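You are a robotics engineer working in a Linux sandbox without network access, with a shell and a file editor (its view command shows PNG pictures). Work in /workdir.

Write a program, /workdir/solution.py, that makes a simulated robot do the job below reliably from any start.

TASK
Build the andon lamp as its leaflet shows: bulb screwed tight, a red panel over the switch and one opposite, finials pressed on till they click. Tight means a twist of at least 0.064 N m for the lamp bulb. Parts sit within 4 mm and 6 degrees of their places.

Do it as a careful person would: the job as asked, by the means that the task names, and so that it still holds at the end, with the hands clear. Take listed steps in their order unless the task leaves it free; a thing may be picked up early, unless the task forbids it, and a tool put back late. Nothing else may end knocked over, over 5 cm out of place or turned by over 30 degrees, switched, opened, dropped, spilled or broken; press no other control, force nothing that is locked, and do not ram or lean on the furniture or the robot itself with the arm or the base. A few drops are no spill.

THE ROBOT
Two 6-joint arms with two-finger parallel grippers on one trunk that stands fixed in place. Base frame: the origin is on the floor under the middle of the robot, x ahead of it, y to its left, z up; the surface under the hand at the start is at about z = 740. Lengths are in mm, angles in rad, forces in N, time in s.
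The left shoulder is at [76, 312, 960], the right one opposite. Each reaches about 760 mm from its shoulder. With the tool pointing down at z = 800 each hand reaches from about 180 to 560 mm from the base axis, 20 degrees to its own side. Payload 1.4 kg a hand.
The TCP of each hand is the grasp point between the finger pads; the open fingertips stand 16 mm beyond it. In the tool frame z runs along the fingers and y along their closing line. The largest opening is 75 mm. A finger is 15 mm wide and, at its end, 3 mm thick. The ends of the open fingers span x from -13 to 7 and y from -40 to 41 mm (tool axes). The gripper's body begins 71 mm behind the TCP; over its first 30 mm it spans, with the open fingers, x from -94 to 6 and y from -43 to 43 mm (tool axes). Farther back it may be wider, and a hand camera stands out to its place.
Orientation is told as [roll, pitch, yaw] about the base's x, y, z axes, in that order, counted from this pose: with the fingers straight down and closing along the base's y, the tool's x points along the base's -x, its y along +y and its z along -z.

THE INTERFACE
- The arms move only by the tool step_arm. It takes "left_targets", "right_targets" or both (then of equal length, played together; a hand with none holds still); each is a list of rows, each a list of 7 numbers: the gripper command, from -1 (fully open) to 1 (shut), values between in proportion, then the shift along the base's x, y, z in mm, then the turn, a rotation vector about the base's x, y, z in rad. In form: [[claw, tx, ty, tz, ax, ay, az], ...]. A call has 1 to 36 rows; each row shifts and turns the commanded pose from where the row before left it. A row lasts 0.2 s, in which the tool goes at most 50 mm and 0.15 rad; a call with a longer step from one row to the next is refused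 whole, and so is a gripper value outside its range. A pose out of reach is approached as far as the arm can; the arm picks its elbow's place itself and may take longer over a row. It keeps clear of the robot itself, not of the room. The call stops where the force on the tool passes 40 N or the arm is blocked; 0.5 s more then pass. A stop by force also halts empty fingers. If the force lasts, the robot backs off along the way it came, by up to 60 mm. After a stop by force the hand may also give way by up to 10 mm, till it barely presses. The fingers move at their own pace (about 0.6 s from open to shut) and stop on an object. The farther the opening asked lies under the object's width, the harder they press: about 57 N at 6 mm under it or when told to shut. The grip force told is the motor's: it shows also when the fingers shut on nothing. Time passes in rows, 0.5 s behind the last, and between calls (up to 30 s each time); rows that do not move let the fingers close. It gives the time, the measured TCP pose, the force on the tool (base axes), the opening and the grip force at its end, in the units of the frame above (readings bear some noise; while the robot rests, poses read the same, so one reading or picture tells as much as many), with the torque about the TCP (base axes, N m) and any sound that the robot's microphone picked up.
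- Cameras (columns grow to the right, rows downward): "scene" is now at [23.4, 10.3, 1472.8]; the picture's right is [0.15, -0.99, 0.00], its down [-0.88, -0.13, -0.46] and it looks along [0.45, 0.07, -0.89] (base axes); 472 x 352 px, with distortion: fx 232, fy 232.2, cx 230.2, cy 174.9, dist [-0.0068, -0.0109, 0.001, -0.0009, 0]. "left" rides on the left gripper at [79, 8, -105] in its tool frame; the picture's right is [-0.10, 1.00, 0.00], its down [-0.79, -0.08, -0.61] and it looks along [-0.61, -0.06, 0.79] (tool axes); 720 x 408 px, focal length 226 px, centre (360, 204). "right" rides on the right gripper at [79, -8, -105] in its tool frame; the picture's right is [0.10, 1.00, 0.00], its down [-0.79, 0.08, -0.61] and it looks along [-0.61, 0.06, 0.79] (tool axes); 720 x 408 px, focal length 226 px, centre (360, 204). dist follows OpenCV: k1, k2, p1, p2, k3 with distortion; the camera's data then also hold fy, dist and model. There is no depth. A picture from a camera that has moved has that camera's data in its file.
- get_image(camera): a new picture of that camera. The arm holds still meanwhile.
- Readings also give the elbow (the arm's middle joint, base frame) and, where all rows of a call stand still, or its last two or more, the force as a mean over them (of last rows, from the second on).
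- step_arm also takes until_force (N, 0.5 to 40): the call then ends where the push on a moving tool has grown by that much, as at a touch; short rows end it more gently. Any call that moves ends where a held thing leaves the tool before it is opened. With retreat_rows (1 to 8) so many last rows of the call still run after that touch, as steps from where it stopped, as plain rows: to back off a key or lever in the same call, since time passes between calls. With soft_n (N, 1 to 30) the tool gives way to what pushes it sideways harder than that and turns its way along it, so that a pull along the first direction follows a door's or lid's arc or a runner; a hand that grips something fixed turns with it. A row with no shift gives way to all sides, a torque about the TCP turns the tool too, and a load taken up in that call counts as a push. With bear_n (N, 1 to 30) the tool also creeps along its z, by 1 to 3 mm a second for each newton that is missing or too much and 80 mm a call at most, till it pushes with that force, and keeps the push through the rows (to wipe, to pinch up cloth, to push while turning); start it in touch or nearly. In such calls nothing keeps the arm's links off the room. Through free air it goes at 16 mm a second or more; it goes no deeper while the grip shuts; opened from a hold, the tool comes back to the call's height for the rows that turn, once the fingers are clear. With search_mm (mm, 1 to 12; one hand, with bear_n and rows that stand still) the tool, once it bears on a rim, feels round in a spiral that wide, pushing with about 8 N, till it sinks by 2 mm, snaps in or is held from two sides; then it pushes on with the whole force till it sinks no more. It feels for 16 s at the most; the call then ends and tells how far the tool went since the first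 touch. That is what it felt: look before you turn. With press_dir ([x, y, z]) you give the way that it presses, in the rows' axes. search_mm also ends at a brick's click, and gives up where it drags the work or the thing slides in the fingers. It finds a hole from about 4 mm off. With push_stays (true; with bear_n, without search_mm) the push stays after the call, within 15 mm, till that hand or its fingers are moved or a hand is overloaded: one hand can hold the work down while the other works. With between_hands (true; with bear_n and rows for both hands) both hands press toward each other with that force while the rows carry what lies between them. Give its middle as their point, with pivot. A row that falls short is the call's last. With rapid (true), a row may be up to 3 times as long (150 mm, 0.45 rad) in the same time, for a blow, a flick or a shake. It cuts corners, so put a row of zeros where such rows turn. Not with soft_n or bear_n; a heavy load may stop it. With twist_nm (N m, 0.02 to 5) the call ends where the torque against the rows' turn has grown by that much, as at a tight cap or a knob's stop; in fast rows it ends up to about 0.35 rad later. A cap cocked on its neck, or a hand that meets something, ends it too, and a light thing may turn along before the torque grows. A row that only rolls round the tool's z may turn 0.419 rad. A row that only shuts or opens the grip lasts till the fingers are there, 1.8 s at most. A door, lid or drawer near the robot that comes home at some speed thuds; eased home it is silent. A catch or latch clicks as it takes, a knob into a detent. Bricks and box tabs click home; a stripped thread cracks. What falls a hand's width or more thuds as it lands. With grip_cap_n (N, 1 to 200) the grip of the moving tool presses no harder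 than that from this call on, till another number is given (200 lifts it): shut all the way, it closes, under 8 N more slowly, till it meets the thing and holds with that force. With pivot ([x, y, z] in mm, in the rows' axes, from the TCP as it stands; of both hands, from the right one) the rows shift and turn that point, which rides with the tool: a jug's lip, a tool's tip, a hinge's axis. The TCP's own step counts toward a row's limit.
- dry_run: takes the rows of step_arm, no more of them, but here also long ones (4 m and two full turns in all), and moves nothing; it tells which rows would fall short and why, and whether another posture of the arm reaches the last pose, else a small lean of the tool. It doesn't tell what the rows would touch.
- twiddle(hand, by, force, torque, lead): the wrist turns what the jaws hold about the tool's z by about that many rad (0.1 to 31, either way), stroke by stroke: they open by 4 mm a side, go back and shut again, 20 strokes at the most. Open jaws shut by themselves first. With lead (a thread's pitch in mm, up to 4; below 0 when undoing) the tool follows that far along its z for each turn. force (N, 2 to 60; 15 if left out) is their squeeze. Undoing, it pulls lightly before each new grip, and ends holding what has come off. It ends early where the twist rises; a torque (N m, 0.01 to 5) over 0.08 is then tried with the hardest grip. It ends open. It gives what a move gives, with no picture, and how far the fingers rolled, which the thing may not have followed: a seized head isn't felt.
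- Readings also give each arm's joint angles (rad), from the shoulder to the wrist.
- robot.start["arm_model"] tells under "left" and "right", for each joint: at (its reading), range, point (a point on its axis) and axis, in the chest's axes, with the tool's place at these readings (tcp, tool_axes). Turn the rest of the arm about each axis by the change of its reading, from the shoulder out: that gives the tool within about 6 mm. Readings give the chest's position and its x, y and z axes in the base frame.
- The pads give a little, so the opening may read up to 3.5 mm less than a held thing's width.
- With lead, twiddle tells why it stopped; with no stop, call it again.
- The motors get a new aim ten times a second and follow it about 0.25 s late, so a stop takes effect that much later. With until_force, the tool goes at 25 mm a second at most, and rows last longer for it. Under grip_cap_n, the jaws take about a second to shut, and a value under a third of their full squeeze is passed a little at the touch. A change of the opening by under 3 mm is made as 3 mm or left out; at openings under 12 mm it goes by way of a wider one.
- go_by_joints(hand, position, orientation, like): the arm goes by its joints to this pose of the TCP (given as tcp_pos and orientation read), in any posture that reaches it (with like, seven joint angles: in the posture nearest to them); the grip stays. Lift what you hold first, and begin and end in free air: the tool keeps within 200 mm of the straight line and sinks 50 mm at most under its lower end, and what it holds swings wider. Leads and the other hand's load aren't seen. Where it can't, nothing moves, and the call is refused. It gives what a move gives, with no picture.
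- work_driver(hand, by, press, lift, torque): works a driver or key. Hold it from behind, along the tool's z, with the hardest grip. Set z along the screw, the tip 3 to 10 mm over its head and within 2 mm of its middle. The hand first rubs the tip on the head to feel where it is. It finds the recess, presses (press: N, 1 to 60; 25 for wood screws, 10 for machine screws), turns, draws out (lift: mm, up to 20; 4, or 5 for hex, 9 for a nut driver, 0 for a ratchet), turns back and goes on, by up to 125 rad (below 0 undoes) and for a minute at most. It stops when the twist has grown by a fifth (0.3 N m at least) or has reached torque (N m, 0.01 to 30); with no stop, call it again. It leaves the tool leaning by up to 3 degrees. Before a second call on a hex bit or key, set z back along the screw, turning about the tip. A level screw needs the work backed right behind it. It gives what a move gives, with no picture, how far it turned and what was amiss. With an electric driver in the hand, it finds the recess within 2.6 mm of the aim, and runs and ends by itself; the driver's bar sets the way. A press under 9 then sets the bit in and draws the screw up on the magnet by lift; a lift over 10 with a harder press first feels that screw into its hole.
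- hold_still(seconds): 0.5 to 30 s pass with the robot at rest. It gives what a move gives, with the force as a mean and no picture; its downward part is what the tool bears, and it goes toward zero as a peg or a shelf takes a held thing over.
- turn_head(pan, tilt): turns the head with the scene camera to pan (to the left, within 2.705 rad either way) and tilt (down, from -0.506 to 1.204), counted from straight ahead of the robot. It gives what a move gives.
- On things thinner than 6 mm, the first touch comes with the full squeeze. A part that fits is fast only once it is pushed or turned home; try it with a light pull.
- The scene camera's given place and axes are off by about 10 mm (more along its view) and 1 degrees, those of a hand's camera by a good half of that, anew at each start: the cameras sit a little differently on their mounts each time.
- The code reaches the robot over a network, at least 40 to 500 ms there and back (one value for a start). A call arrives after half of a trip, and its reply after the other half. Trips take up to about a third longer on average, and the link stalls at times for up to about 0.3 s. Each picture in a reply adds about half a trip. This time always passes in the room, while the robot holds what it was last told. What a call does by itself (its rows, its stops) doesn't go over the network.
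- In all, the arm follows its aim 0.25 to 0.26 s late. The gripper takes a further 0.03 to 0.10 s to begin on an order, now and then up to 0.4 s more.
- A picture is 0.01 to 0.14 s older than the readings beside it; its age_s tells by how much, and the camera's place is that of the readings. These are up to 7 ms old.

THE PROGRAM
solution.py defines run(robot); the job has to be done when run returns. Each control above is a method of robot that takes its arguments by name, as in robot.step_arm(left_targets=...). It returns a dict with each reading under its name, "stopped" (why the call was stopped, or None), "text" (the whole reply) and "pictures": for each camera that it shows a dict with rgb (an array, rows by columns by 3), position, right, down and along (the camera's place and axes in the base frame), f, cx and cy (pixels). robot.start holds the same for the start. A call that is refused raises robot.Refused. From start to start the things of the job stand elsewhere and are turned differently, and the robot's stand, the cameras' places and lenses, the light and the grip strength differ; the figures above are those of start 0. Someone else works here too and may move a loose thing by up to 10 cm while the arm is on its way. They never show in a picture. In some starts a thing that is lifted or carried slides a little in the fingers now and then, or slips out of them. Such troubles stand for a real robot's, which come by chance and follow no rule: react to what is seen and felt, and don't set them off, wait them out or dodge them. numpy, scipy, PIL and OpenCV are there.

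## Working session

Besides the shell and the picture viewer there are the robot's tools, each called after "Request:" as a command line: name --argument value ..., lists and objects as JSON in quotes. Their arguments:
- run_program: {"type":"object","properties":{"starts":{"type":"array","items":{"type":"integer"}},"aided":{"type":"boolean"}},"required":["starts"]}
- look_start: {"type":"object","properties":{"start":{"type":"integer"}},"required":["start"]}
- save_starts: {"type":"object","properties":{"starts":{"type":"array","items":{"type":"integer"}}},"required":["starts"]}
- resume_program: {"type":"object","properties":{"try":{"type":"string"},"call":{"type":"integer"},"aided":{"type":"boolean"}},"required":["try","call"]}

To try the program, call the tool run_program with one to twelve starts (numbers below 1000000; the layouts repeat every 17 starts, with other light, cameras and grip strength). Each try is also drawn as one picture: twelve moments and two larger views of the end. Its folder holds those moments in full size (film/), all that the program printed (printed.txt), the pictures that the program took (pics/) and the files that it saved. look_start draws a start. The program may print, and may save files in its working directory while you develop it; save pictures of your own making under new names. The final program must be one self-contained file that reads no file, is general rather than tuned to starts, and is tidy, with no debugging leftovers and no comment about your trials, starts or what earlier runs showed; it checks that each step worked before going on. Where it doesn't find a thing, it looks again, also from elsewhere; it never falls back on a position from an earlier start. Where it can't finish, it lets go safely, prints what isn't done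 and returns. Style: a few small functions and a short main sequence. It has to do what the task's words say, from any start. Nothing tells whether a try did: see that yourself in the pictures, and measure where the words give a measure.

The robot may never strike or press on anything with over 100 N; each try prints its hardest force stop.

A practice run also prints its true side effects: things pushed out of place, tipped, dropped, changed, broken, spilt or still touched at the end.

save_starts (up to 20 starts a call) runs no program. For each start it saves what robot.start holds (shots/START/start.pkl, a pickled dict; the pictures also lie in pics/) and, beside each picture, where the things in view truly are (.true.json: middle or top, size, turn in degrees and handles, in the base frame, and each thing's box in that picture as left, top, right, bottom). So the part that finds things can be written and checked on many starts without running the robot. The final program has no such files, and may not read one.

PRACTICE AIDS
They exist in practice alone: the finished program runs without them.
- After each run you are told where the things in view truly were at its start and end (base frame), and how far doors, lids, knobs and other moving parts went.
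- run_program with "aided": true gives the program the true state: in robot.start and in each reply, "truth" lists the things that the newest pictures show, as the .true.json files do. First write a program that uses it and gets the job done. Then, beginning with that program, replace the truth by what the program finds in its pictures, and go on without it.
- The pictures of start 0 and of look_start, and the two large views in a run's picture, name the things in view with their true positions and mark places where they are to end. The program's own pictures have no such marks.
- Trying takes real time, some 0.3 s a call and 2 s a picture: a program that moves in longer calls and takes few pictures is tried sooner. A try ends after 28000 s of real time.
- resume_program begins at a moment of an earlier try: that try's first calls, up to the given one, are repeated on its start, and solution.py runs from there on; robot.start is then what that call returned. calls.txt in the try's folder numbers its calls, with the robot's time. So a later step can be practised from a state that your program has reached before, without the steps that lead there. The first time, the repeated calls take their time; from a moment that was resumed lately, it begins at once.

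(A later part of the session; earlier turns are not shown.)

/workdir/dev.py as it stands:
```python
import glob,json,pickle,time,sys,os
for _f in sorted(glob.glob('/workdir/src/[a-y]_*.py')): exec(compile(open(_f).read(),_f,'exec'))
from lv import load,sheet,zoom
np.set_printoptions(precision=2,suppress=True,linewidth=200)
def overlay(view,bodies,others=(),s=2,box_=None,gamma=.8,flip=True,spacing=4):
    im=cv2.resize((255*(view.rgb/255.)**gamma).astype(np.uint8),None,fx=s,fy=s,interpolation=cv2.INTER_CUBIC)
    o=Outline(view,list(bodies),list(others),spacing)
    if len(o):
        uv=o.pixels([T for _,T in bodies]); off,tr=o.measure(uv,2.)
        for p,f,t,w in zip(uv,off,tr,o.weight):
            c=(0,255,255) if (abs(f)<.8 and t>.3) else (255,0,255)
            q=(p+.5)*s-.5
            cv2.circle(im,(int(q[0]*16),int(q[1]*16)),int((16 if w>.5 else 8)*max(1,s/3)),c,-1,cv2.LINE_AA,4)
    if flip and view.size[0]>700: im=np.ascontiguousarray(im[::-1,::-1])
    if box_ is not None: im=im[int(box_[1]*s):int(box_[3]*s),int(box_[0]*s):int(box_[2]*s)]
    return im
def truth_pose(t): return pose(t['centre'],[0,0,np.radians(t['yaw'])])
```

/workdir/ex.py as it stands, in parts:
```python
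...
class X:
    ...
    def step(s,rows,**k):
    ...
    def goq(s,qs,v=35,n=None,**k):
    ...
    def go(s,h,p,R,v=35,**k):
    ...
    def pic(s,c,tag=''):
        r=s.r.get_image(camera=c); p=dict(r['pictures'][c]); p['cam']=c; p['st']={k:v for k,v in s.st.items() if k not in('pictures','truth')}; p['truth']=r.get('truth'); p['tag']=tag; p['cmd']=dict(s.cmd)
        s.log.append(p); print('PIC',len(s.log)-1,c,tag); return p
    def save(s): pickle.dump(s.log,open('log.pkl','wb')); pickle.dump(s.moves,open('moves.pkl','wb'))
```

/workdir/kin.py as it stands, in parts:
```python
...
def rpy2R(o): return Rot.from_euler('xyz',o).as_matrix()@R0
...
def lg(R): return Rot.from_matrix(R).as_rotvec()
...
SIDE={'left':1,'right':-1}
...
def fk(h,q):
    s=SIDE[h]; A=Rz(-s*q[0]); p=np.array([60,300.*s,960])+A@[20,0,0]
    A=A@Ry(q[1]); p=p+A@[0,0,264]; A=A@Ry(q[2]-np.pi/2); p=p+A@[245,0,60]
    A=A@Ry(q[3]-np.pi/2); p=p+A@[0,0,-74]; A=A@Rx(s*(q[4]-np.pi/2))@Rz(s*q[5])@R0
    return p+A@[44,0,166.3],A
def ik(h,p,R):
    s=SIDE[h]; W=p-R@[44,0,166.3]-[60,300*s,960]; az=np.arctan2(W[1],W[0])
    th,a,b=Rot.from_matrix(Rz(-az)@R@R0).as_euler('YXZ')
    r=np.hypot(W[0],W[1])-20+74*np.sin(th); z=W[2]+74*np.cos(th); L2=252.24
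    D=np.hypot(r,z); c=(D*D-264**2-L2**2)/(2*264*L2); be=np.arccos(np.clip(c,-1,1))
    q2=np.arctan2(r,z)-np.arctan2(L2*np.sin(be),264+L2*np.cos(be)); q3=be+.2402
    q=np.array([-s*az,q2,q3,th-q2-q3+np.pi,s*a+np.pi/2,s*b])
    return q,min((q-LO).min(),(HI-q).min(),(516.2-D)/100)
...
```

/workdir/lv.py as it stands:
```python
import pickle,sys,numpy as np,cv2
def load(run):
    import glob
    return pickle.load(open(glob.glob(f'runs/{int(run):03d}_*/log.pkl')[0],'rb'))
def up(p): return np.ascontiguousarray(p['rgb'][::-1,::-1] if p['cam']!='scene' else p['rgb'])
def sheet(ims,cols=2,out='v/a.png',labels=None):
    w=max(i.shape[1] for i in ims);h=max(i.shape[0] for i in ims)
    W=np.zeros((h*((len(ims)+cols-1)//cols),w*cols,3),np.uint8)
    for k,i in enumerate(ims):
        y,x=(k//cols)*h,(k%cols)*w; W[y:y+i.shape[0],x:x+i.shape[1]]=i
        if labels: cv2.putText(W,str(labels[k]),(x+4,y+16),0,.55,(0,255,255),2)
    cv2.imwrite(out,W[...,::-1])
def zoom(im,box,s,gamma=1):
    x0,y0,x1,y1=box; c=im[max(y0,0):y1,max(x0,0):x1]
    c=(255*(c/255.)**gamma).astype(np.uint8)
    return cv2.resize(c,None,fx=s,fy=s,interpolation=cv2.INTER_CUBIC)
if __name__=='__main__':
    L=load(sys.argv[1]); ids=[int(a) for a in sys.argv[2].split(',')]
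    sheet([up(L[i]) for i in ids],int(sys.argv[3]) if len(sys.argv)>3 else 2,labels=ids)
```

```bash
cd /workdir; python3 -c "
from kin import *
from lv import *
np.set_printoptions(precision=1,suppress=True,linewidth=200)
M=pickle.load(open('runs/005_start0/moves.pkl','rb'))
def jac(h,q):
    p,R=fk(h,q); J=[]
    for e in np.eye(6):
        p2,R2=fk(h,q+1e-5*e); J.append(np.r_[(p2-p)/1e3,lg(R2@R.T)]/1e-5)
    return np.array(J).T
for h in SIDE:
    qc=np.array([ik(h,*m[0][h])[0] for m in M]); q=np.array([ik(h,np.array(m[1][h+'_tcp_pos']),rpy2R(m[1][h+'_orientation']))[0] for m in M])
    tau=np.array([jac(h,a).T@np.r_[m[1][h+'_ft_force'],m[1][h+'_torque']] for a,m in zip(q,M)])
    e=(qc-q)*1e3; n=77
    if h=='left':
      for i in range(len(M)-n,len(M)-n+24): print('dcmd',(qc[i]-qc[i-1])*1e3,'dq',(q[i]-q[i-1])*1e3,'e',e[i])
    for j in range(6):
        A=np.c_[-e[-n:,j]/1e3,np.ones(n)]; k,res=np.linalg.lstsq(A,tau[-n:,j],rcond=None)[:2]
        dq=np.diff(q[:,j])[-n:]*1e3; ee=e[-n:,j]
        print(h,j,'kp %.1f off %.2f rms %.3f'%(*k,np.sqrt(res[0]/n)),'e after +: %.1f (%.1f)  after -: %.1f (%.1f)'%(ee[dq>4].mean(),ee[dq>4].std(),ee[dq<-4].mean(),ee[dq<-4].std()))
L=load(5)
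sheet([zoom(up(L[i]),(170,0,570,260),2.2,.55) for i in (0,1,2,3)]+[zoom(up(L[i]),(160,140,560,400),2.2,.55) for i in (8,10,12,14)],2)
"
```

```text
dcmd [  41.1  -69.1 -120.  -120.   120.   120. ] dq [  24.3  -62.5 -100.3 -127.6  116.2  114.8] e [  9.2 -17.5  -3.7  -9.5  11.3  10.6]
dcmd [ 21.4 -28.   13.8  -0.    0.    0. ] dq [ 17.  -31.8  -1.6   1.3  -3.9   2.5] e [ 13.7 -13.8  11.7 -10.8  15.2   8.1]
dcmd [ 6.9 -7.  29.8 57.7 -0.  -0. ] dq [14.  -9.3 34.1 39.1  9.2  2.4] e [  6.5 -11.5   7.4   7.7   6.    5.7]
dcmd [ -0.4  11.7  13.   -8.5  -0.  -10.7] dq [-0.2 -1.7 18.  -3.2 -1.6 -6.5] e [6.3 1.9 2.4 2.4 7.6 1.5]
dcmd [-12.5  10.    8.6 -15.6  -0.  -26.5] dq [ -5.8   9.   -0.1  -3.8   2.  -23.4] e [-0.4  2.9 11.2 -9.4  5.6 -1.6]
dcmd [ -2.9  -9.  -12.3   4.8 -12.1  10.3] dq [ 0.1  0.3 -0.3 -0.1 -1.2  3.4] e [-3.4 -6.5 -0.8 -4.5 -5.2  5.3]
dcmd [-1.   7.3 -0.  -2.4  3.8 15.8] dq [-4.1  0.2  0.6 -0.8 -1.5 14. ] e [-0.2  0.6 -1.4 -6.1  0.2  7.1]
dcmd [ -25.6   70.3   63.3  204.  -231.    11. ] dq [ -21.8   70.4   42.   198.9 -225.1    9.5] e [-4.   0.5 19.9 -0.9 -5.8  8.7]
dcmd [-21.1  28.4  23.4   0.   -0.7 -32.1] dq [-19.6  24.7  30.6   1.8   0.3 -16.5] e [-5.5  4.2 12.7 -2.7 -6.8 -7. ]
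dcmd [-27.6  13.9   6.9 -56.6  26.3 -58.1] dq [-29.5  12.8  11.1 -45.9  12.7 -59.1] e [ -3.5   5.3   8.4 -13.4   6.8  -5.9]
dcmd [0. 0. 0. 0. 0. 0.] dq [-0.4  0.9  0.6  0.5 -0.3 -0.3] e [ -3.1   4.4   7.8 -13.9   7.1  -5.6]
dcmd [ -4.7  -2.1  14.    3.7 -14.5 -15.5] dq [ -6.3  -0.2   5.1  -2.9  -9.8 -19. ] e [-1.5  2.5 16.7 -7.3  2.4 -2.1]
dcmd [ 9.3  1.8 -6.3 -5.2 19.1  7.6] dq [ 6.3  0.6  1.3 -2.  10.5  2.9] e [  1.4   3.8   9.1 -10.5  11.    2.5]
dcmd [ -2.8  12.3 -13.7  19.4  -5.1  19.8] dq [ 0.6 10.4 -1.  10.7  2.8 17. ] e [-1.9  5.6 -3.6 -1.9  3.1  5.4]
dcmd [  7.1  -6.    5.8 -14.1  -3.8  -2.2] dq [ 7.2 -2.2  2.2 -3.3 -0.4  2.9] e [ -2.1   1.9   0.  -12.7  -0.2   0.2]
dcmd [ 114.4    3.2  -46.7   52.8  -22.  -159.4] dq [ 111.1    3.6  -40.5   35.2  -18.7 -155.1] e [ 1.2  1.5 -6.1  4.9 -3.6 -4.1]
dcmd [ 18.2 -15.2 -21.5   0.   25.8  -0. ] dq [ 16.5  -4.5 -20.4   2.   14.8   0.2] e [ 2.9 -9.2 -7.2  2.9  7.4 -4.2]
dcmd [ -0.  -24.7  28.9  -0.  -25.8  32.7] dq [  2.2 -21.9  10.5   2.1 -10.   26.2] e [  0.6 -12.   11.2   0.9  -8.3   2.3]
dcmd [  0.    3.1  13.9 -25.7   0.   14.6] dq [  0.4   0.7  13.3 -10.6  -0.8  10.8] e [  0.2  -9.6  11.8 -14.2  -7.6   6.2]
dcmd [  0.   -0.8  12.4  16.   24.9 -22.4] dq [ -0.3  -1.7   7.8   2.7  12.6 -13.8] e [ 0.5 -8.7 16.4 -0.9  4.8 -2.4]
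dcmd [-0.  -5.5  6.3 -2.4  0.4 17.4] dq [-1.6  1.1  3.4  0.5 -3.1  6.3] e [  2.  -15.3  19.3  -3.8   8.3   8.7]
dcmd [0. 0. 0. 0. 0. 0.] dq [ 0.  -0.4  0.8 -0.4  0.   0. ] e [  2.  -14.9  18.6  -3.4   8.3   8.6]
dcmd [-5.1  7.4  4.8 -0.6 10.   3.3] dq [-1.7  0.8 11.7  0.7  7.5  4.1] e [-1.3 -8.2 11.7 -4.8 10.8  7.8]
dcmd [  5.1  84.4  -4.3 -46.4 204.6 -45.7] dq [  4.9  69.5   3.1 -42.4 211.3 -29. ] e [-1.2  6.6  4.2 -8.8  4.1 -8.9]
left 0 kp 10.6 off -0.03 rms 0.236 e after +: 2.4 (4.2)  after -: -3.8 (2.7)
left 1 kp 5.7 off -0.09 rms 0.358 e after +: 4.2 (1.7)  after -: -12.9 (2.6)
left 2 kp 68.9 off 0.36 rms 0.586 e after +: 13.2 (4.4)  after -: -4.7 (4.2)
left 3 kp -5.7 off -0.08 rms 0.484 e after +: 2.0 (3.2)  after -: -14.5 (3.2)
left 4 kp 0.4 off 0.01 rms 0.112 e after +: 6.6 (3.2)  after -: -5.8 (4.9)
left 5 kp 2.2 off 0.00 rms 0.045 e after +: 5.2 (2.9)  after -: -5.1 (2.7)
right 0 kp 29.9 off 0.05 rms 0.215 e after +: 5.4 (3.6)  after -: -4.5 (2.2)
right 1 kp 3.1 off 0.04 rms 0.323 e after +: 12.1 (2.3)  after -: -8.8 (2.7)
right 2 kp 39.0 off -0.27 rms 0.567 e after +: 2.0 (4.9)  after -: -15.6 (5.0)
right 3 kp 8.1 off -0.01 rms 0.413 e after +: 12.1 (3.0)  after -: -9.2 (3.5)
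right 4 kp -1.4 off -0.01 rms 0.126 e after +: 5.7 (6.3)  after -: -6.6 (3.8)
right 5 kp 4.3 off -0.00 rms 0.048 e after +: 4.3 (3.6)  after -: -9.8 (2.2)
```

View /workdir/v/a.png

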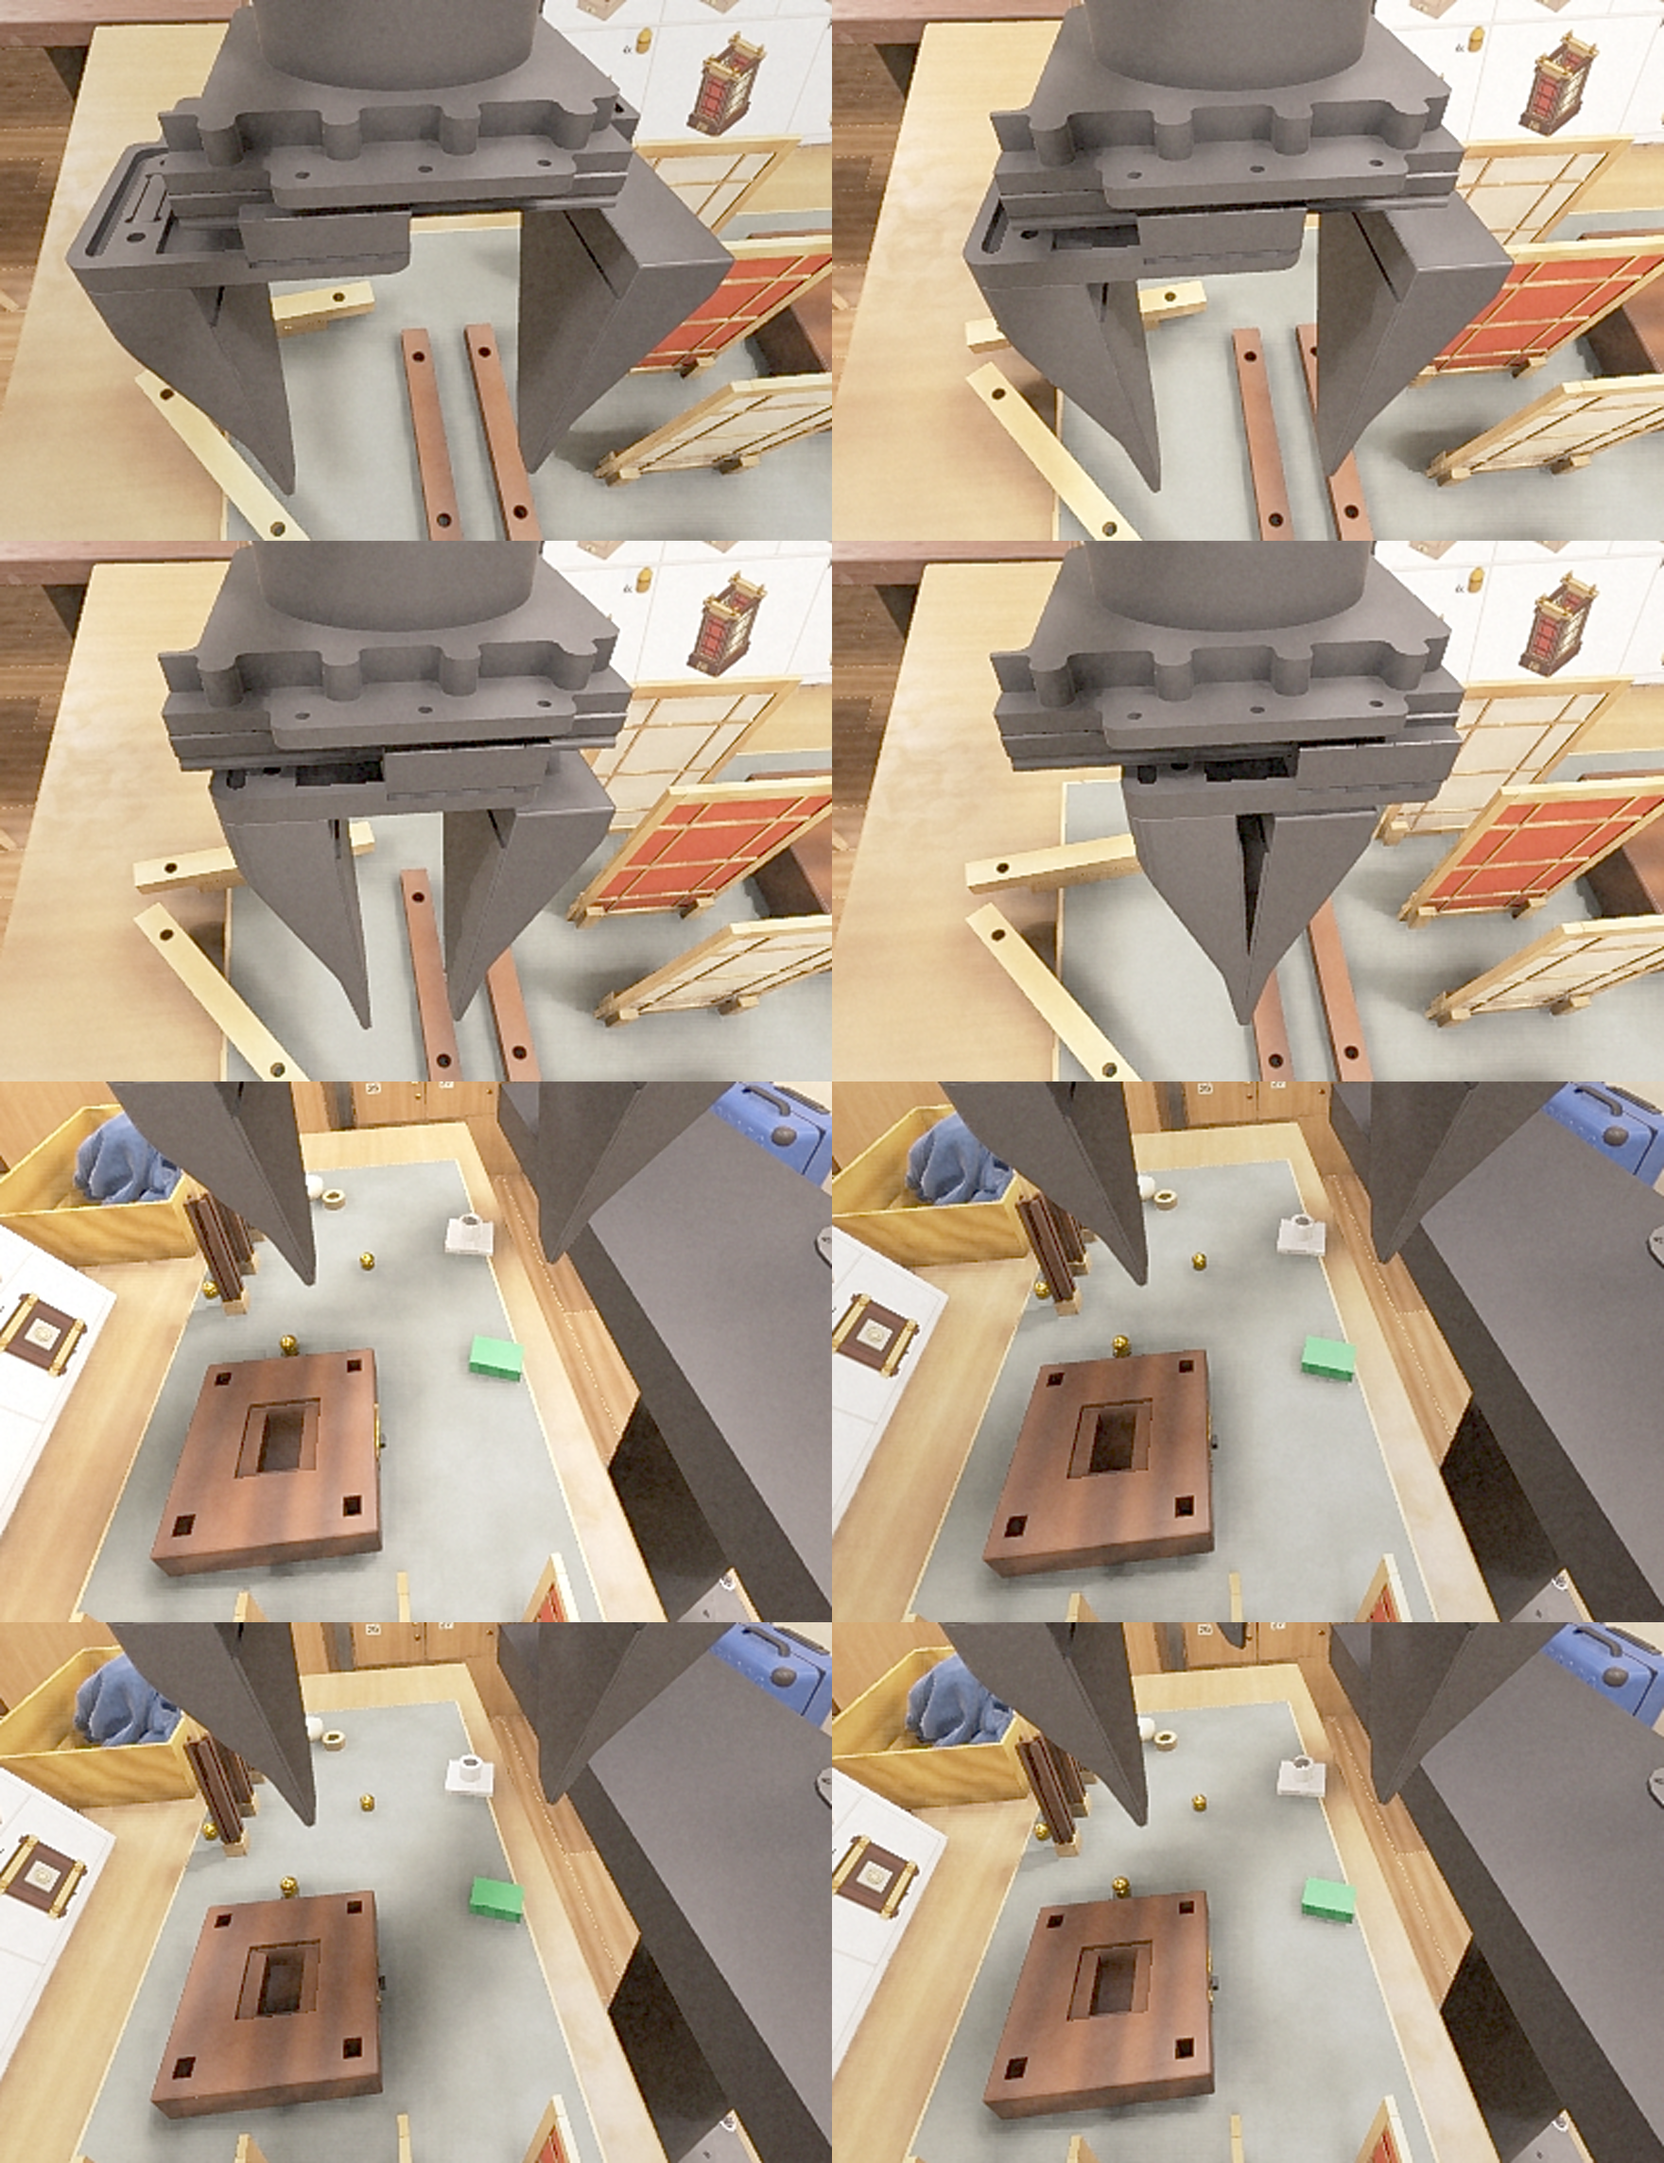

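```bash
cd /workdir; cat >> kin.py <<'E'
def jac(h,q):
    p,R=fk(h,q); J=[]
    for e in np.eye(6):
        p2,R2=fk(h,q+1e-5*e); J.append(np.r_[(p2-p)/1e3,lg(R2@R.T)]/1e-5)
    return np.array(J).T
E
python3 -c "
from kin import *
from lv import *
np.set_printoptions(precision=1,suppress=True,linewidth=200)
M=pickle.load(open('runs/005_start0/moves.pkl','rb'))
for h in SIDE:
    qc=np.array([ik(h,*m[0][h])[0] for m in M]); q=np.array([ik(h,np.array(m[1][h+'_tcp_pos']),rpy2R(m[1][h+'_orientation']))[0] for m in M])
    W=np.array([np.r_[m[1][h+'_ft_force'],m[1][h+'_torque']] for m in M])
    tau=np.array([jac(h,a).T@w for a,w in zip(q,W)])
    e=(qc-q)*1e3; n=77
    ec=np.array([np.r_[m[0][h][0]-m[1][h+'_tcp_pos'],1e3*lg(m[0][h][1]@rpy2R(m[1][h+'_orientation']).T)] for m in M])
    if h=='left':
      for i in range(len(M)-n,len(M)-n+16): print('e',e[i],'tau',np.round(tau[i]*10),'cart',ec[i],W[i,:3])
    print(np.round(np.corrcoef(e[-n:].T,tau[-n:].T)[:6,6:],2)*100)
    print(np.round(np.corrcoef(ec[-n:].T,W[-n:].T)[:6,6:],2)*100)
    # regress residual on velocity of last row
    for j in range(6):
        v=np.array([(qc[i,j]-qc[i-1,j])/len(M[i][2][h]) for i in range(len(M)-n,len(M))])*1e3
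        dq=np.diff(q,axis=0)[-n:]*1e3
        m=abs(dq[:,j])>4
        A=np.c_[np.sign(dq[:,j]),v,np.ones(n)][m]; k,res=np.linalg.lstsq(A,e[-n:,j][m],rcond=None)[:2]; r=e[-n:,j][m]-A@k
        print(j,np.round(k,2).tolist(),r.std().round(1),'autocorr',np.corrcoef(r[1:],r[:-1])[0,1].round(2))
"
```

```text
e [  9.2 -17.5  -3.7  -9.5  11.3  10.6] tau [-7.  1. -3. -3.  2. -1.] cart [ -0.5  -2.    9.3  -2.2 -31.9   6.2] [1.5 1.9 0.6]
e [ 13.7 -13.8  11.7 -10.8  15.2   8.1] tau [  3.  -2. -12. -10.  -1.   1.] cart [ -1.5  -2.8   2.    2.1 -14.    3.3] [ 3.4 -1.1  2.3]
e [  6.5 -11.5   7.4   7.7   6.    5.7] tau [-1.  3.  6.  3.  0.  0.] cart [-4.  -1.3 -0.1 -0.   3.   1.7] [-0.9  0.2 -1.4]
e [6.3 1.9 2.4 2.4 7.6 1.5] tau [ -2.  -8. -15.  -8.   1.   0.] cart [-0.6 -1.  -1.9  4.5  6.3  0.3] [2.  0.4 3.3]
e [-0.4  2.9 11.2 -9.4  5.6 -1.6] tau [-0.  2.  6.  4. -0.  0.] cart [ 0.8  1.1 -3.9  5.2  4.5  3.5] [-1.2  0.1 -1.1]
e [-3.4 -6.5 -0.8 -4.5 -5.2  5.3] tau [-1. -0.  1.  1.  1. -1.] cart [  0.2   0.1   3.1  -8.1 -12.    3.1] [-0.6  0.5 -0.2]
e [-0.2  0.6 -1.4 -6.1  0.2  7.1] tau [ 2.  2.  6.  5. -1. -0.] cart [ 1.5 -0.3  1.3 -5.5 -7.4  5.1] [-1.5 -0.6 -1.2]
e [-4.   0.5 19.9 -0.9 -5.8  8.7] tau [ 2. -4. -7. -3. -1.  1.] cart [-3.5  0.  -6.4 -8.7 20.8  8.8] [ 0.7 -0.9  1.7]
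e [-5.5  4.2 12.7 -2.7 -6.8 -7. ] tau [ 1. -4. -4. -0. -1.  1.] cart [-1.8  0.9 -4.9 -3.  13.4 -3.7] [-0.1 -0.5  1.3]
e [ -3.5   5.3   8.4 -13.4   6.8  -5.9] tau [ -3.  -4. -11.  -7.   1.   0.] cart [ 1.6  2.6 -3.5  8.8 -0.   1.5] [2.6 0.7 1.9]
e [ -3.1   4.4   7.8 -13.9   7.1  -5.6] tau [ 1. -2. -2. -0. -1.  0.] cart [ 1.8  2.5 -3.   8.9 -2.   1.5] [ 0.1 -0.2  0.8]
e [-1.5  2.5 16.7 -7.3  2.4 -2.1] tau [ 2. -5. -5. -1. -1.  1.] cart [-1.8  0.9 -5.7  2.8 11.8  0.8] [ 0.1 -0.6  1.6]
e [  1.4   3.8   9.1 -10.5  11.    2.5] tau [ -2.  -5. -11.  -6.  -0.   0.] cart [ 0.7  1.3 -3.5  8.5  2.7  5.8] [2.  0.4 2.2]
e [-1.9  5.6 -3.6 -1.9  3.1  5.4] tau [-1.  4. 11.  7.  1. -0.] cart [ 1.5  0.9 -0.4  0.4  0.6  8.1] [-2.5  0.4 -1.9]
e [ -2.1   1.9   0.  -12.7  -0.2   0.2] tau [ 1.  3. 10.  7. -0. -1.] cart [  3.1   0.6   0.3  -0.2 -10.7   2.2] [-2.7  0.  -1.3]
e [ 1.2  1.5 -6.1  4.9 -3.6 -4.1] tau [ 0.  8. 17.  8. -0.  0.] cart [ 0.1 -0.8  1.2 -1.4 -0.1 -6.4] [-2.9  0.3 -3.6]
[[-17.   4.  -6. -11.  20.  -8.]
 [  9. -12.  20.  37. -10.  17.]
 [ 36. -69. -66. -59. -39.  44.]
 [  4.  16.  16.   9.   0.  -8.]
 [-12.  -9. -15. -16.  -3.   9.]
 [ 19.  -1.  -5.  -6. -14. -26.]]
[[-38.  29. -32.  -3.  40. -11.]
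 [  1.  -4.   6. -42.   9.  -6.]
 [ -7.  44. -48.  -3.  -4. -31.]
 [ 14.  15.  14. -64.  13.   9.]
 [ -3. -37.  29.   5. -26.  21.]
 [  8. -22.   9. -11.  15. -42.]]
0 [1.76, 0.09, -0.75] 3.3 autocorr 0.69
1 [7.0, 0.08, -4.17] 1.9 autocorr 0.33
2 [6.54, 0.11, 4.35] 4.1 autocorr -0.06
3 [8.34, -0.0, -6.23] 3.2 autocorr 0.03
4 [5.13, 0.04, 0.5] 3.9 autocorr -0.21
5 [5.44, -0.01, -0.01] 2.8 autocorr 0.38
[[-56.  -2.   7.  11.  50. -36.]
 [-15.  -7.  24.  41.  18. -25.]
 [  9. -57. -49. -36.  -6.  17.]
 [ -0.  -6. -10. -19.   5. -16.]
 [-25.   6.   8.   9.   8.   1.]
 [ -6.  10.  19.  18.  18. -53.]]
[[-35. -11. -35.   3.  61.  -4.]
 [-16. -52.  -6. -31. -13.  18.]
 [  3.   4. -48.   9. -17.  -1.]
 [ -4.  14.  -8. -71. -14.  14.]
 [  4.  -6.  37. -12. -36.  15.]
 [ 14. -16.  17.  30.  12. -47.]]
0 [3.15, 0.15, 0.74] 2.8 autocorr 0.24
1 [7.48, 0.21, 1.93] 2.0 autocorr 0.22
2 [6.4, 0.15, -6.65] 4.4 autocorr 0.18
3 [9.04, 0.06, 1.63] 3.1 autocorr 0.07
4 [4.31, 0.08, -0.51] 4.8 autocorr 0.16
5 [6.18, 0.03, -2.83] 2.8 autocorr 0.16
```

```bash
cd /workdir; cat > solution.py <<'E'
import sys; sys.path.insert(0,'/workdir')
from ex import *
import time
def run(robot):
    x=X(robot); rng=np.random.default_rng(0); t=time.time()
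    x.go('left',[400,250,1000],[0,-.5,-.8]); x.go('right',[400,-50,1000],[0,-.4,0.5]);
    x.go('right',[330,-50,900],[0,-.3,0.]); x.go('left',[330,150,1010],[0,-.3,-1.57]); x.pic('left','other')
    x.go('right',[330,-50,900],[0,-.4,1.57]); x.pic('left','other')
    x.go('right',[360,-50,930],[0,-1.4,0]); x.pic('left','other')
    x.go('right',[330,-50,900],[0,-.2,-.9]); x.pic('left','other')
    x.go('right',[400,-300,1000],[0,-.6,0]); x.go('left',[400,300,1000],[0,-.6,0])
    print('T',time.time()-t); t=time.time()
    q0={h:ik(h,*x.cmd[h])[0] for h in SIDE}
    print('A',len(x.moves))
    for k in list(range(1,31))+list(range(29,-1,-1))+list(range(1,31)):
        x.goq({h:q0[h]+k*.0025*np.array([1,1,-1,1,1,1]) for h in SIDE},n=1)
    print('T',time.time()-t); t=time.time()
    print('B',len(x.moves))
    for amps,hold in (([20,17,14,11,8,5,2],1),([20,17,14,11,8,5,2],2),([14,12,10,8,6,4,2],2)):
      for k in range(12):
        q={h:q0[h]+rng.uniform(-.05,.05,6) for h in SIDE}
        x.goq(q); rows={}
        for h in SIDE:
            Q=[q[h]]+sum([[q[h]+a*1e-3*(-1)**i*np.array([.6,1,-1,1,1,1])]*hold for i,a in enumerate(amps)],[])+[q[h]]
            P=[fk(h,a) for a in Q]; rows[h]=[np.r_[-1,b[0]-a[0],lg(b[1]@a[1].T)] for a,b in zip(P,P[1:])]
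        x.step(rows)
    print('T',time.time()-t,x.st['time']); t=time.time()
    x.save()
E
```

```text
(no output)
```

Request:
run_program --starts '[0]'

```text
start 0: the program ran to its end; ended at 268 s after 175 calls; force stops 0; side effects: none; picture: runs/006_start0/film.png
truly, at the start (base frame, mm): battery pack middle [257.0, -17.0, 759.0], turned 159.0 degrees; bulb holder middle [248.0, -198.0, 766.0], turned -104.0 degrees; lamp post middle [515.0, -120.0, 839.0], turned -90.0 degrees; red lamp panel middle [283.0, 220.0, 813.0], turned -90.0 degrees; plain rail middle [390.0, 325.0, 756.0], turned 0.0 degrees; lamp post middle [515.0, -180.0, 839.0], turned -90.0 degrees; cream lamp panel middle [353.0, 220.0, 813.0], turned -90.0 degrees; plain rail middle [390.0, 370.0, 756.0], turned 0.0 degrees; lamp post middle [515.0, -240.0, 839.0], turned -90.0 degrees; red lamp panel middle [423.0, 220.0, 813.0], turned -90.0 degrees; lipped rail middle [483.0, 474.0, 762.0], turned -82.0 degrees; lamp post middle [515.0, -300.0, 839.0], turned -90.0 degrees; cream lamp panel middle [493.0, 220.0, 813.0], turned -90.0 degrees; lipped rail middle [382.0, 495.0, 762.0], turned 36.0 degrees; lamp bulb middle [459.0, -310.0, 767.0], turned 30.0 degrees; brass finial middle [452.0, -57.0, 760.0], turned -174.0 degrees
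truly, at the end (base frame, mm): battery pack middle [257.0, -17.0, 759.0], turned 159.0 degrees; bulb holder middle [248.0, -198.0, 766.0], turned -104.0 degrees; lamp post middle [515.0, -120.0, 839.0], turned -90.0 degrees; red lamp panel middle [283.0, 220.0, 813.0], turned -90.0 degrees; plain rail middle [390.0, 325.0, 756.0], turned 0.0 degrees; lamp post middle [515.0, -180.0, 839.0], turned -90.0 degrees; cream lamp panel middle [353.0, 220.0, 813.0], turned -90.0 degrees; plain rail middle [390.0, 370.0, 756.0], turned 0.0 degrees; lamp post middle [515.0, -240.0, 839.0], turned -90.0 degrees; red lamp panel middle [423.0, 220.0, 813.0], turned -90.0 degrees; lipped rail middle [483.0, 474.0, 762.0], turned -82.0 degrees; lamp post middle [515.0, -300.0, 839.0], turned -90.0 degrees; cream lamp panel middle [493.0, 220.0, 813.0], turned -90.0 degrees; lipped rail middle [382.0, 495.0, 762.0], turned 36.0 degrees; lamp bulb middle [459.0, -310.0, 767.0], turned 30.0 degrees; brass finial middle [452.0, -57.0, 760.0], turned -174.0 degrees
GO left [ 400.  250. 1000.] [ 0.  -0.5 -0.8] m0.07 err [-2.6  0.9  3.8] [ 0.002 -0.003  0.012] [-1.9, 1.2, 0.6]
GO right [ 400.  -50. 1000.] [-0.  -0.4  0.5] m0.22 err [-5.  -3.4 -0.2] [-0.002  0.011 -0.008] [-2.7, -2.5, -1.2]
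GO right [330. -50. 900.] [ 0.  -0.3  0. ] m0.50 err [-0.2 -1.5 -2.9] [-0.009  0.017  0.002] [1.8, 1.0, -0.1]
GO left [ 330.  150. 1010.] [ 0.   -0.3  -1.57] m0.22 err [ 0.  -0.4 -0.9] [-0.013 -0.002  0.009] [-2.6, 2.5, -2.0]
PIC 0 left other
GO right [330. -50. 900.] [-0.   -0.4   1.57] m0.74 err [-1.1 -0.1 -1.6] [-0.002 -0.01  -0.007] [-0.4, 1.1, -0.6]
PIC 1 left other
GO right [360. -50. 930.] [ 0.  -1.4  0. ] m0.49 err [-1.4 -3.9 -2.5] [-0.016  0.011  0.001] [-1.7, -3.8, 1.1]
PIC 2 left other
GO right [330. -50. 900.] [ 0.  -0.2 -0.9] m0.43 err [-0.3 -0.2  1.6] [-0.001 -0.011  0.012] [-1.1, -0.1, 0.5]
PIC 3 left other
GO right [ 400. -300. 1000.] [ 0.  -0.6  0. ] m0.46 err [-1.7  1.6 -5.5] [-0.004  0.021 -0.006] [0.0, 0.7, -0.6]
GO left [ 400.  300. 1000.] [ 0.  -0.6  0. ] m0.29 err [-1.6 -2.9 -1.3] [-0.004  0.014 -0.015] [0.5, -2.2, 1.5]
T 24.861857414245605
A 9
T 71.44597959518433
B 99
T 127.76942777633667 267.8
```

```bash
cd /workdir; cat > pl.py <<'E'
import numpy as np,cv2
def plot(series,w=440,h=220,title=''):
    im=np.full((h,w,3),255,np.uint8); A=np.concatenate([np.c_[x,y] for x,y in series]); lo=A.min(0);hi=A.max(0)+1e-9
    C=[(255,0,0),(0,150,0),(0,0,255),(200,0,200),(0,0,0),(0,160,160)]
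    f=lambda x,y:np.c_[10+(np.array(x)-lo[0])/(hi[0]-lo[0])*(w-20),h-10-(np.array(y)-lo[1])/(hi[1]-lo[1])*(h-30)].astype(np.int32)
    cv2.polylines(im,[f([lo[0],hi[0]],[0,0])],False,(200,200,200))
    for k,(x,y) in enumerate(series):
        P=f(x,y); cv2.polylines(im,[P],False,C[k%6],1,cv2.LINE_AA)
        for p in P: cv2.circle(im,tuple(map(int,p)),2,C[k%6],-1)
    cv2.putText(im,'%s x %.1f..%.1f y %.1f..%.1f'%(title,lo[0],hi[0],lo[1],hi[1]),(4,14),0,.45,(0,0,0),1)
    return im
E
python3 -c "
from kin import *
from lv import *
from pl import plot
np.set_printoptions(precision=1,suppress=True,linewidth=200)
M=pickle.load(open('runs/006_start0/moves.pkl','rb')); ims=[]
a=len(M)-72-90
for h in SIDE:
    qc=np.array([ik(h,*m[0][h])[0] for m in M]); q=np.array([ik(h,np.array(m[1][h+'_tcp_pos']),rpy2R(m[1][h+'_orientation']))[0] for m in M])
    e=(qc-q)*1e3
    for j in range(6): ims.append(plot([((qc[a+k:a+k+30,j]-qc[a,j])*1e3,e[a+k:a+k+30,j]) for k in (0,30,60)],title=h+str(j)))
    for k in range(3):
        b=a+90+24*k
        print(h,k,'before',e[b:b+24:2].mean(0),e[b:b+24:2].std(0),'after',e[b+1:b+24:2].mean(0),e[b+1:b+24:2].std(0), np.std([M[i][0][h][0]-M[i][1][h+'_tcp_pos'] for i in range(b+1,b+24,2)],0))
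sheet(ims,3)
L=load(6)
sheet([zoom(up(L[i]),(160,140,560,408),1.8,.55) for i in range(4)],2,'v/b.png')
"
```

```text
left 0 before [-2.  -5.   0.1  1.2  0.1  0.2] [3.8 9.6 8.7 8.7 8.8 5.9] after [-2.4 -5.9 -1.1  2.4 -0.7  0.9] [2.  2.  2.7 2.3 1.9 2. ] [0.5 0.6 0.9]
left 1 before [-2.5 -8.9 -3.1 -0.7  0.4  0.9] [ 3.6 10.9  8.3  9.2  5.6  6.4] after [-3.  -5.5 -2.5  2.   0.1  0.5] [1.6 2.2 2.9 3.4 2.7 2. ] [0.8 0.5 0.6]
left 2 before [-1.  -2.1 -5.4  1.   0.5  2.5] [5.  9.6 8.8 9.1 7.9 6.4] after [ 0.3 -3.1 -4.6  2.   2.7  2. ] [1.8 1.3 3.  2.1 2.4 1.7] [0.5 0.4 0.6]
right 0 before [ -2.8 -10.8   1.8   4.3  -5.6  -3.1] [ 5.4  8.6  9.8 11.3  6.8  8.2] after [-2.5 -8.1 -0.7  5.3 -3.8 -1.9] [1.3 2.  2.6 2.8 3.1 1.9] [0.6 0.4 0.5]
right 1 before [ 1.8 -5.9 -3.3  2.6 -0.   1. ] [ 5.1  9.4 10.3  9.8  7.3  7.2] after [ 1.4 -5.  -1.2  2.4 -0.9  1.8] [1.6 2.6 3.3 3.9 2.6 2.2] [0.5 0.5 0.3]
right 2 before [ 3.4 -2.9 -3.2  5.8  2.2  2.8] [ 5.3  6.6  9.7 10.1  8.4  7.7] after [ 3.2 -4.2 -4.4  4.9  0.1  3. ] [1.4 2.3 4.  3.1 2.1 2. ] [0.7 0.6 0.8]
```

View /workdir/v/a.png

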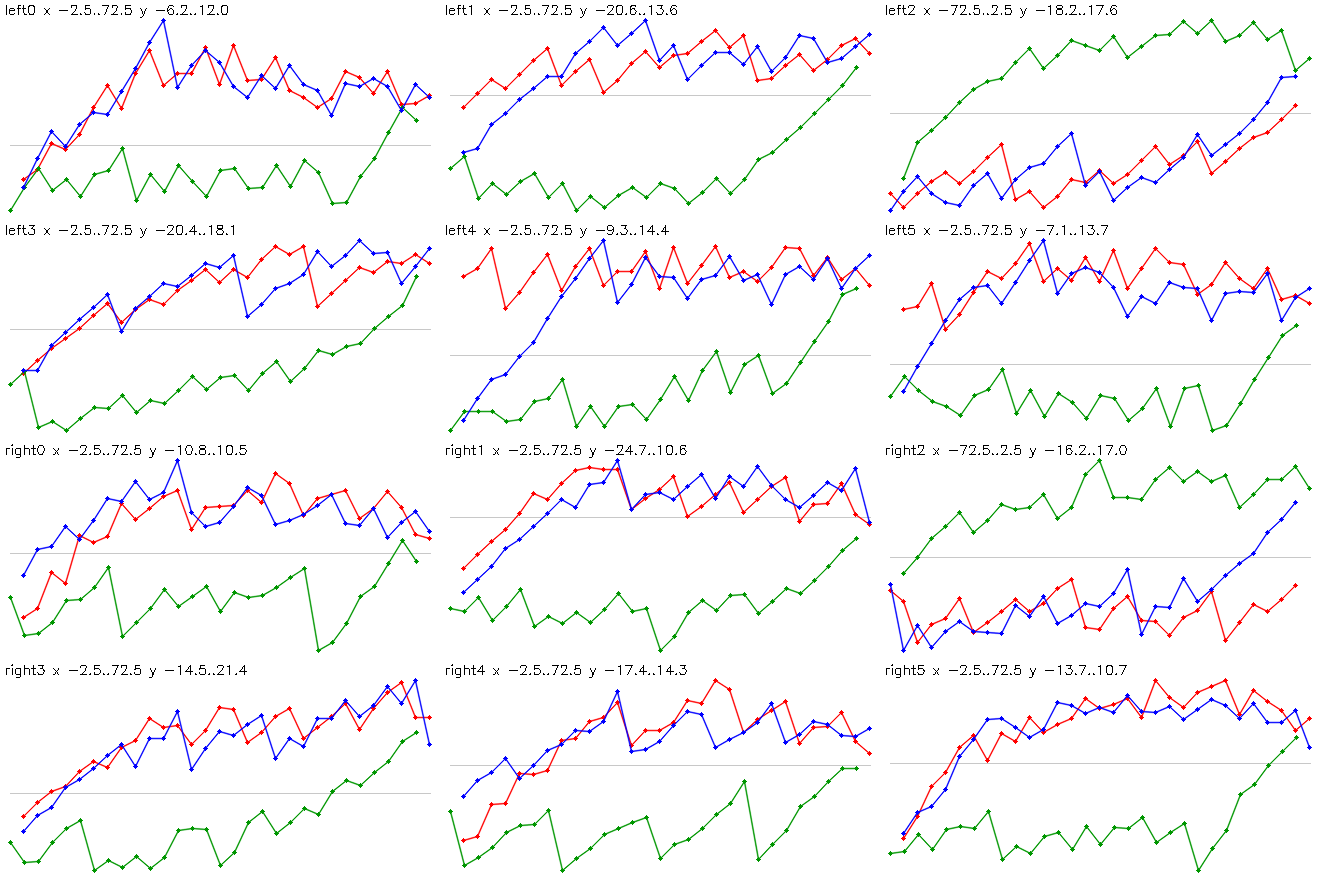

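View /workdir/v/b.png

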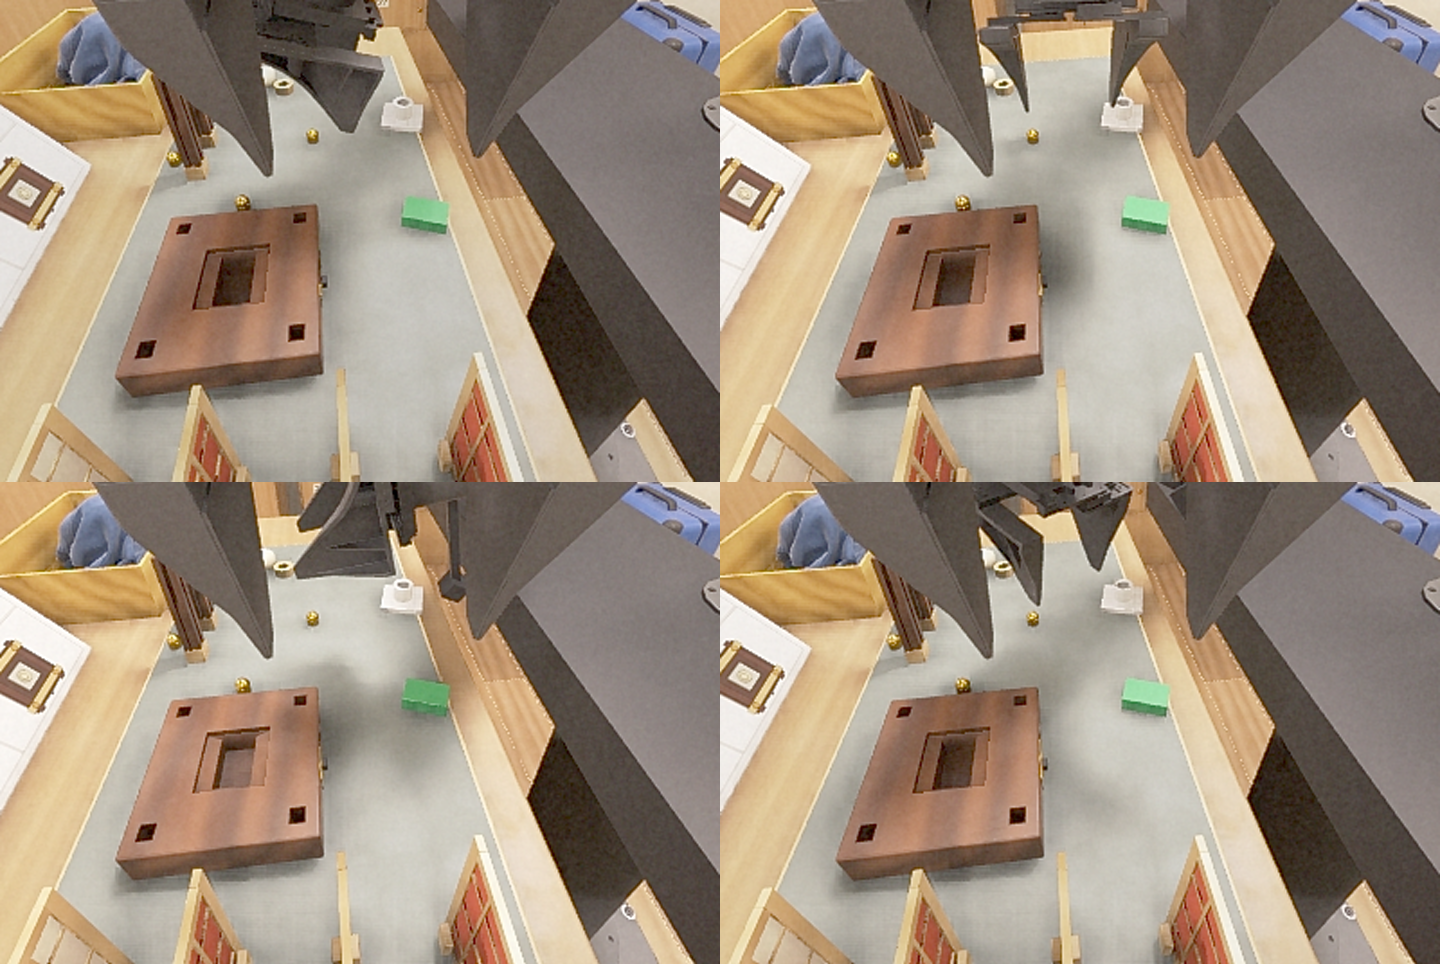

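```bash
cd /workdir
cat >> lv.py <<'E'
def grid(im,box,s,gamma=1,step=20):
    c=zoom(im,box,s,gamma).copy(); x0,y0,x1,y1=box
    for x in range(-(-x0//step)*step,x1,step):
        for y in range(-(-y0//step)*step,y1,step): cv2.drawMarker(c,(int((x-x0+.5)*s),int((y-y0+.5)*s)),(0,255,255),cv2.MARKER_CROSS,5)
        cv2.putText(c,str(x),(int((x-x0)*s)-10,10),0,.38,(0,255,255),1)
    for y in range(-(-y0//step)*step,y1,step): cv2.putText(c,str(y),(0,int((y-y0)*s)+5),0,.38,(0,255,255),1)
    return c
E
python3 -c "
from lv import *
L=load(5)
sheet([grid(up(L[0]),(190,30,540,250),4,.5),grid(up(L[2]),(190,30,540,250),4,.5)],1)
"
```

```text
(no output)
```

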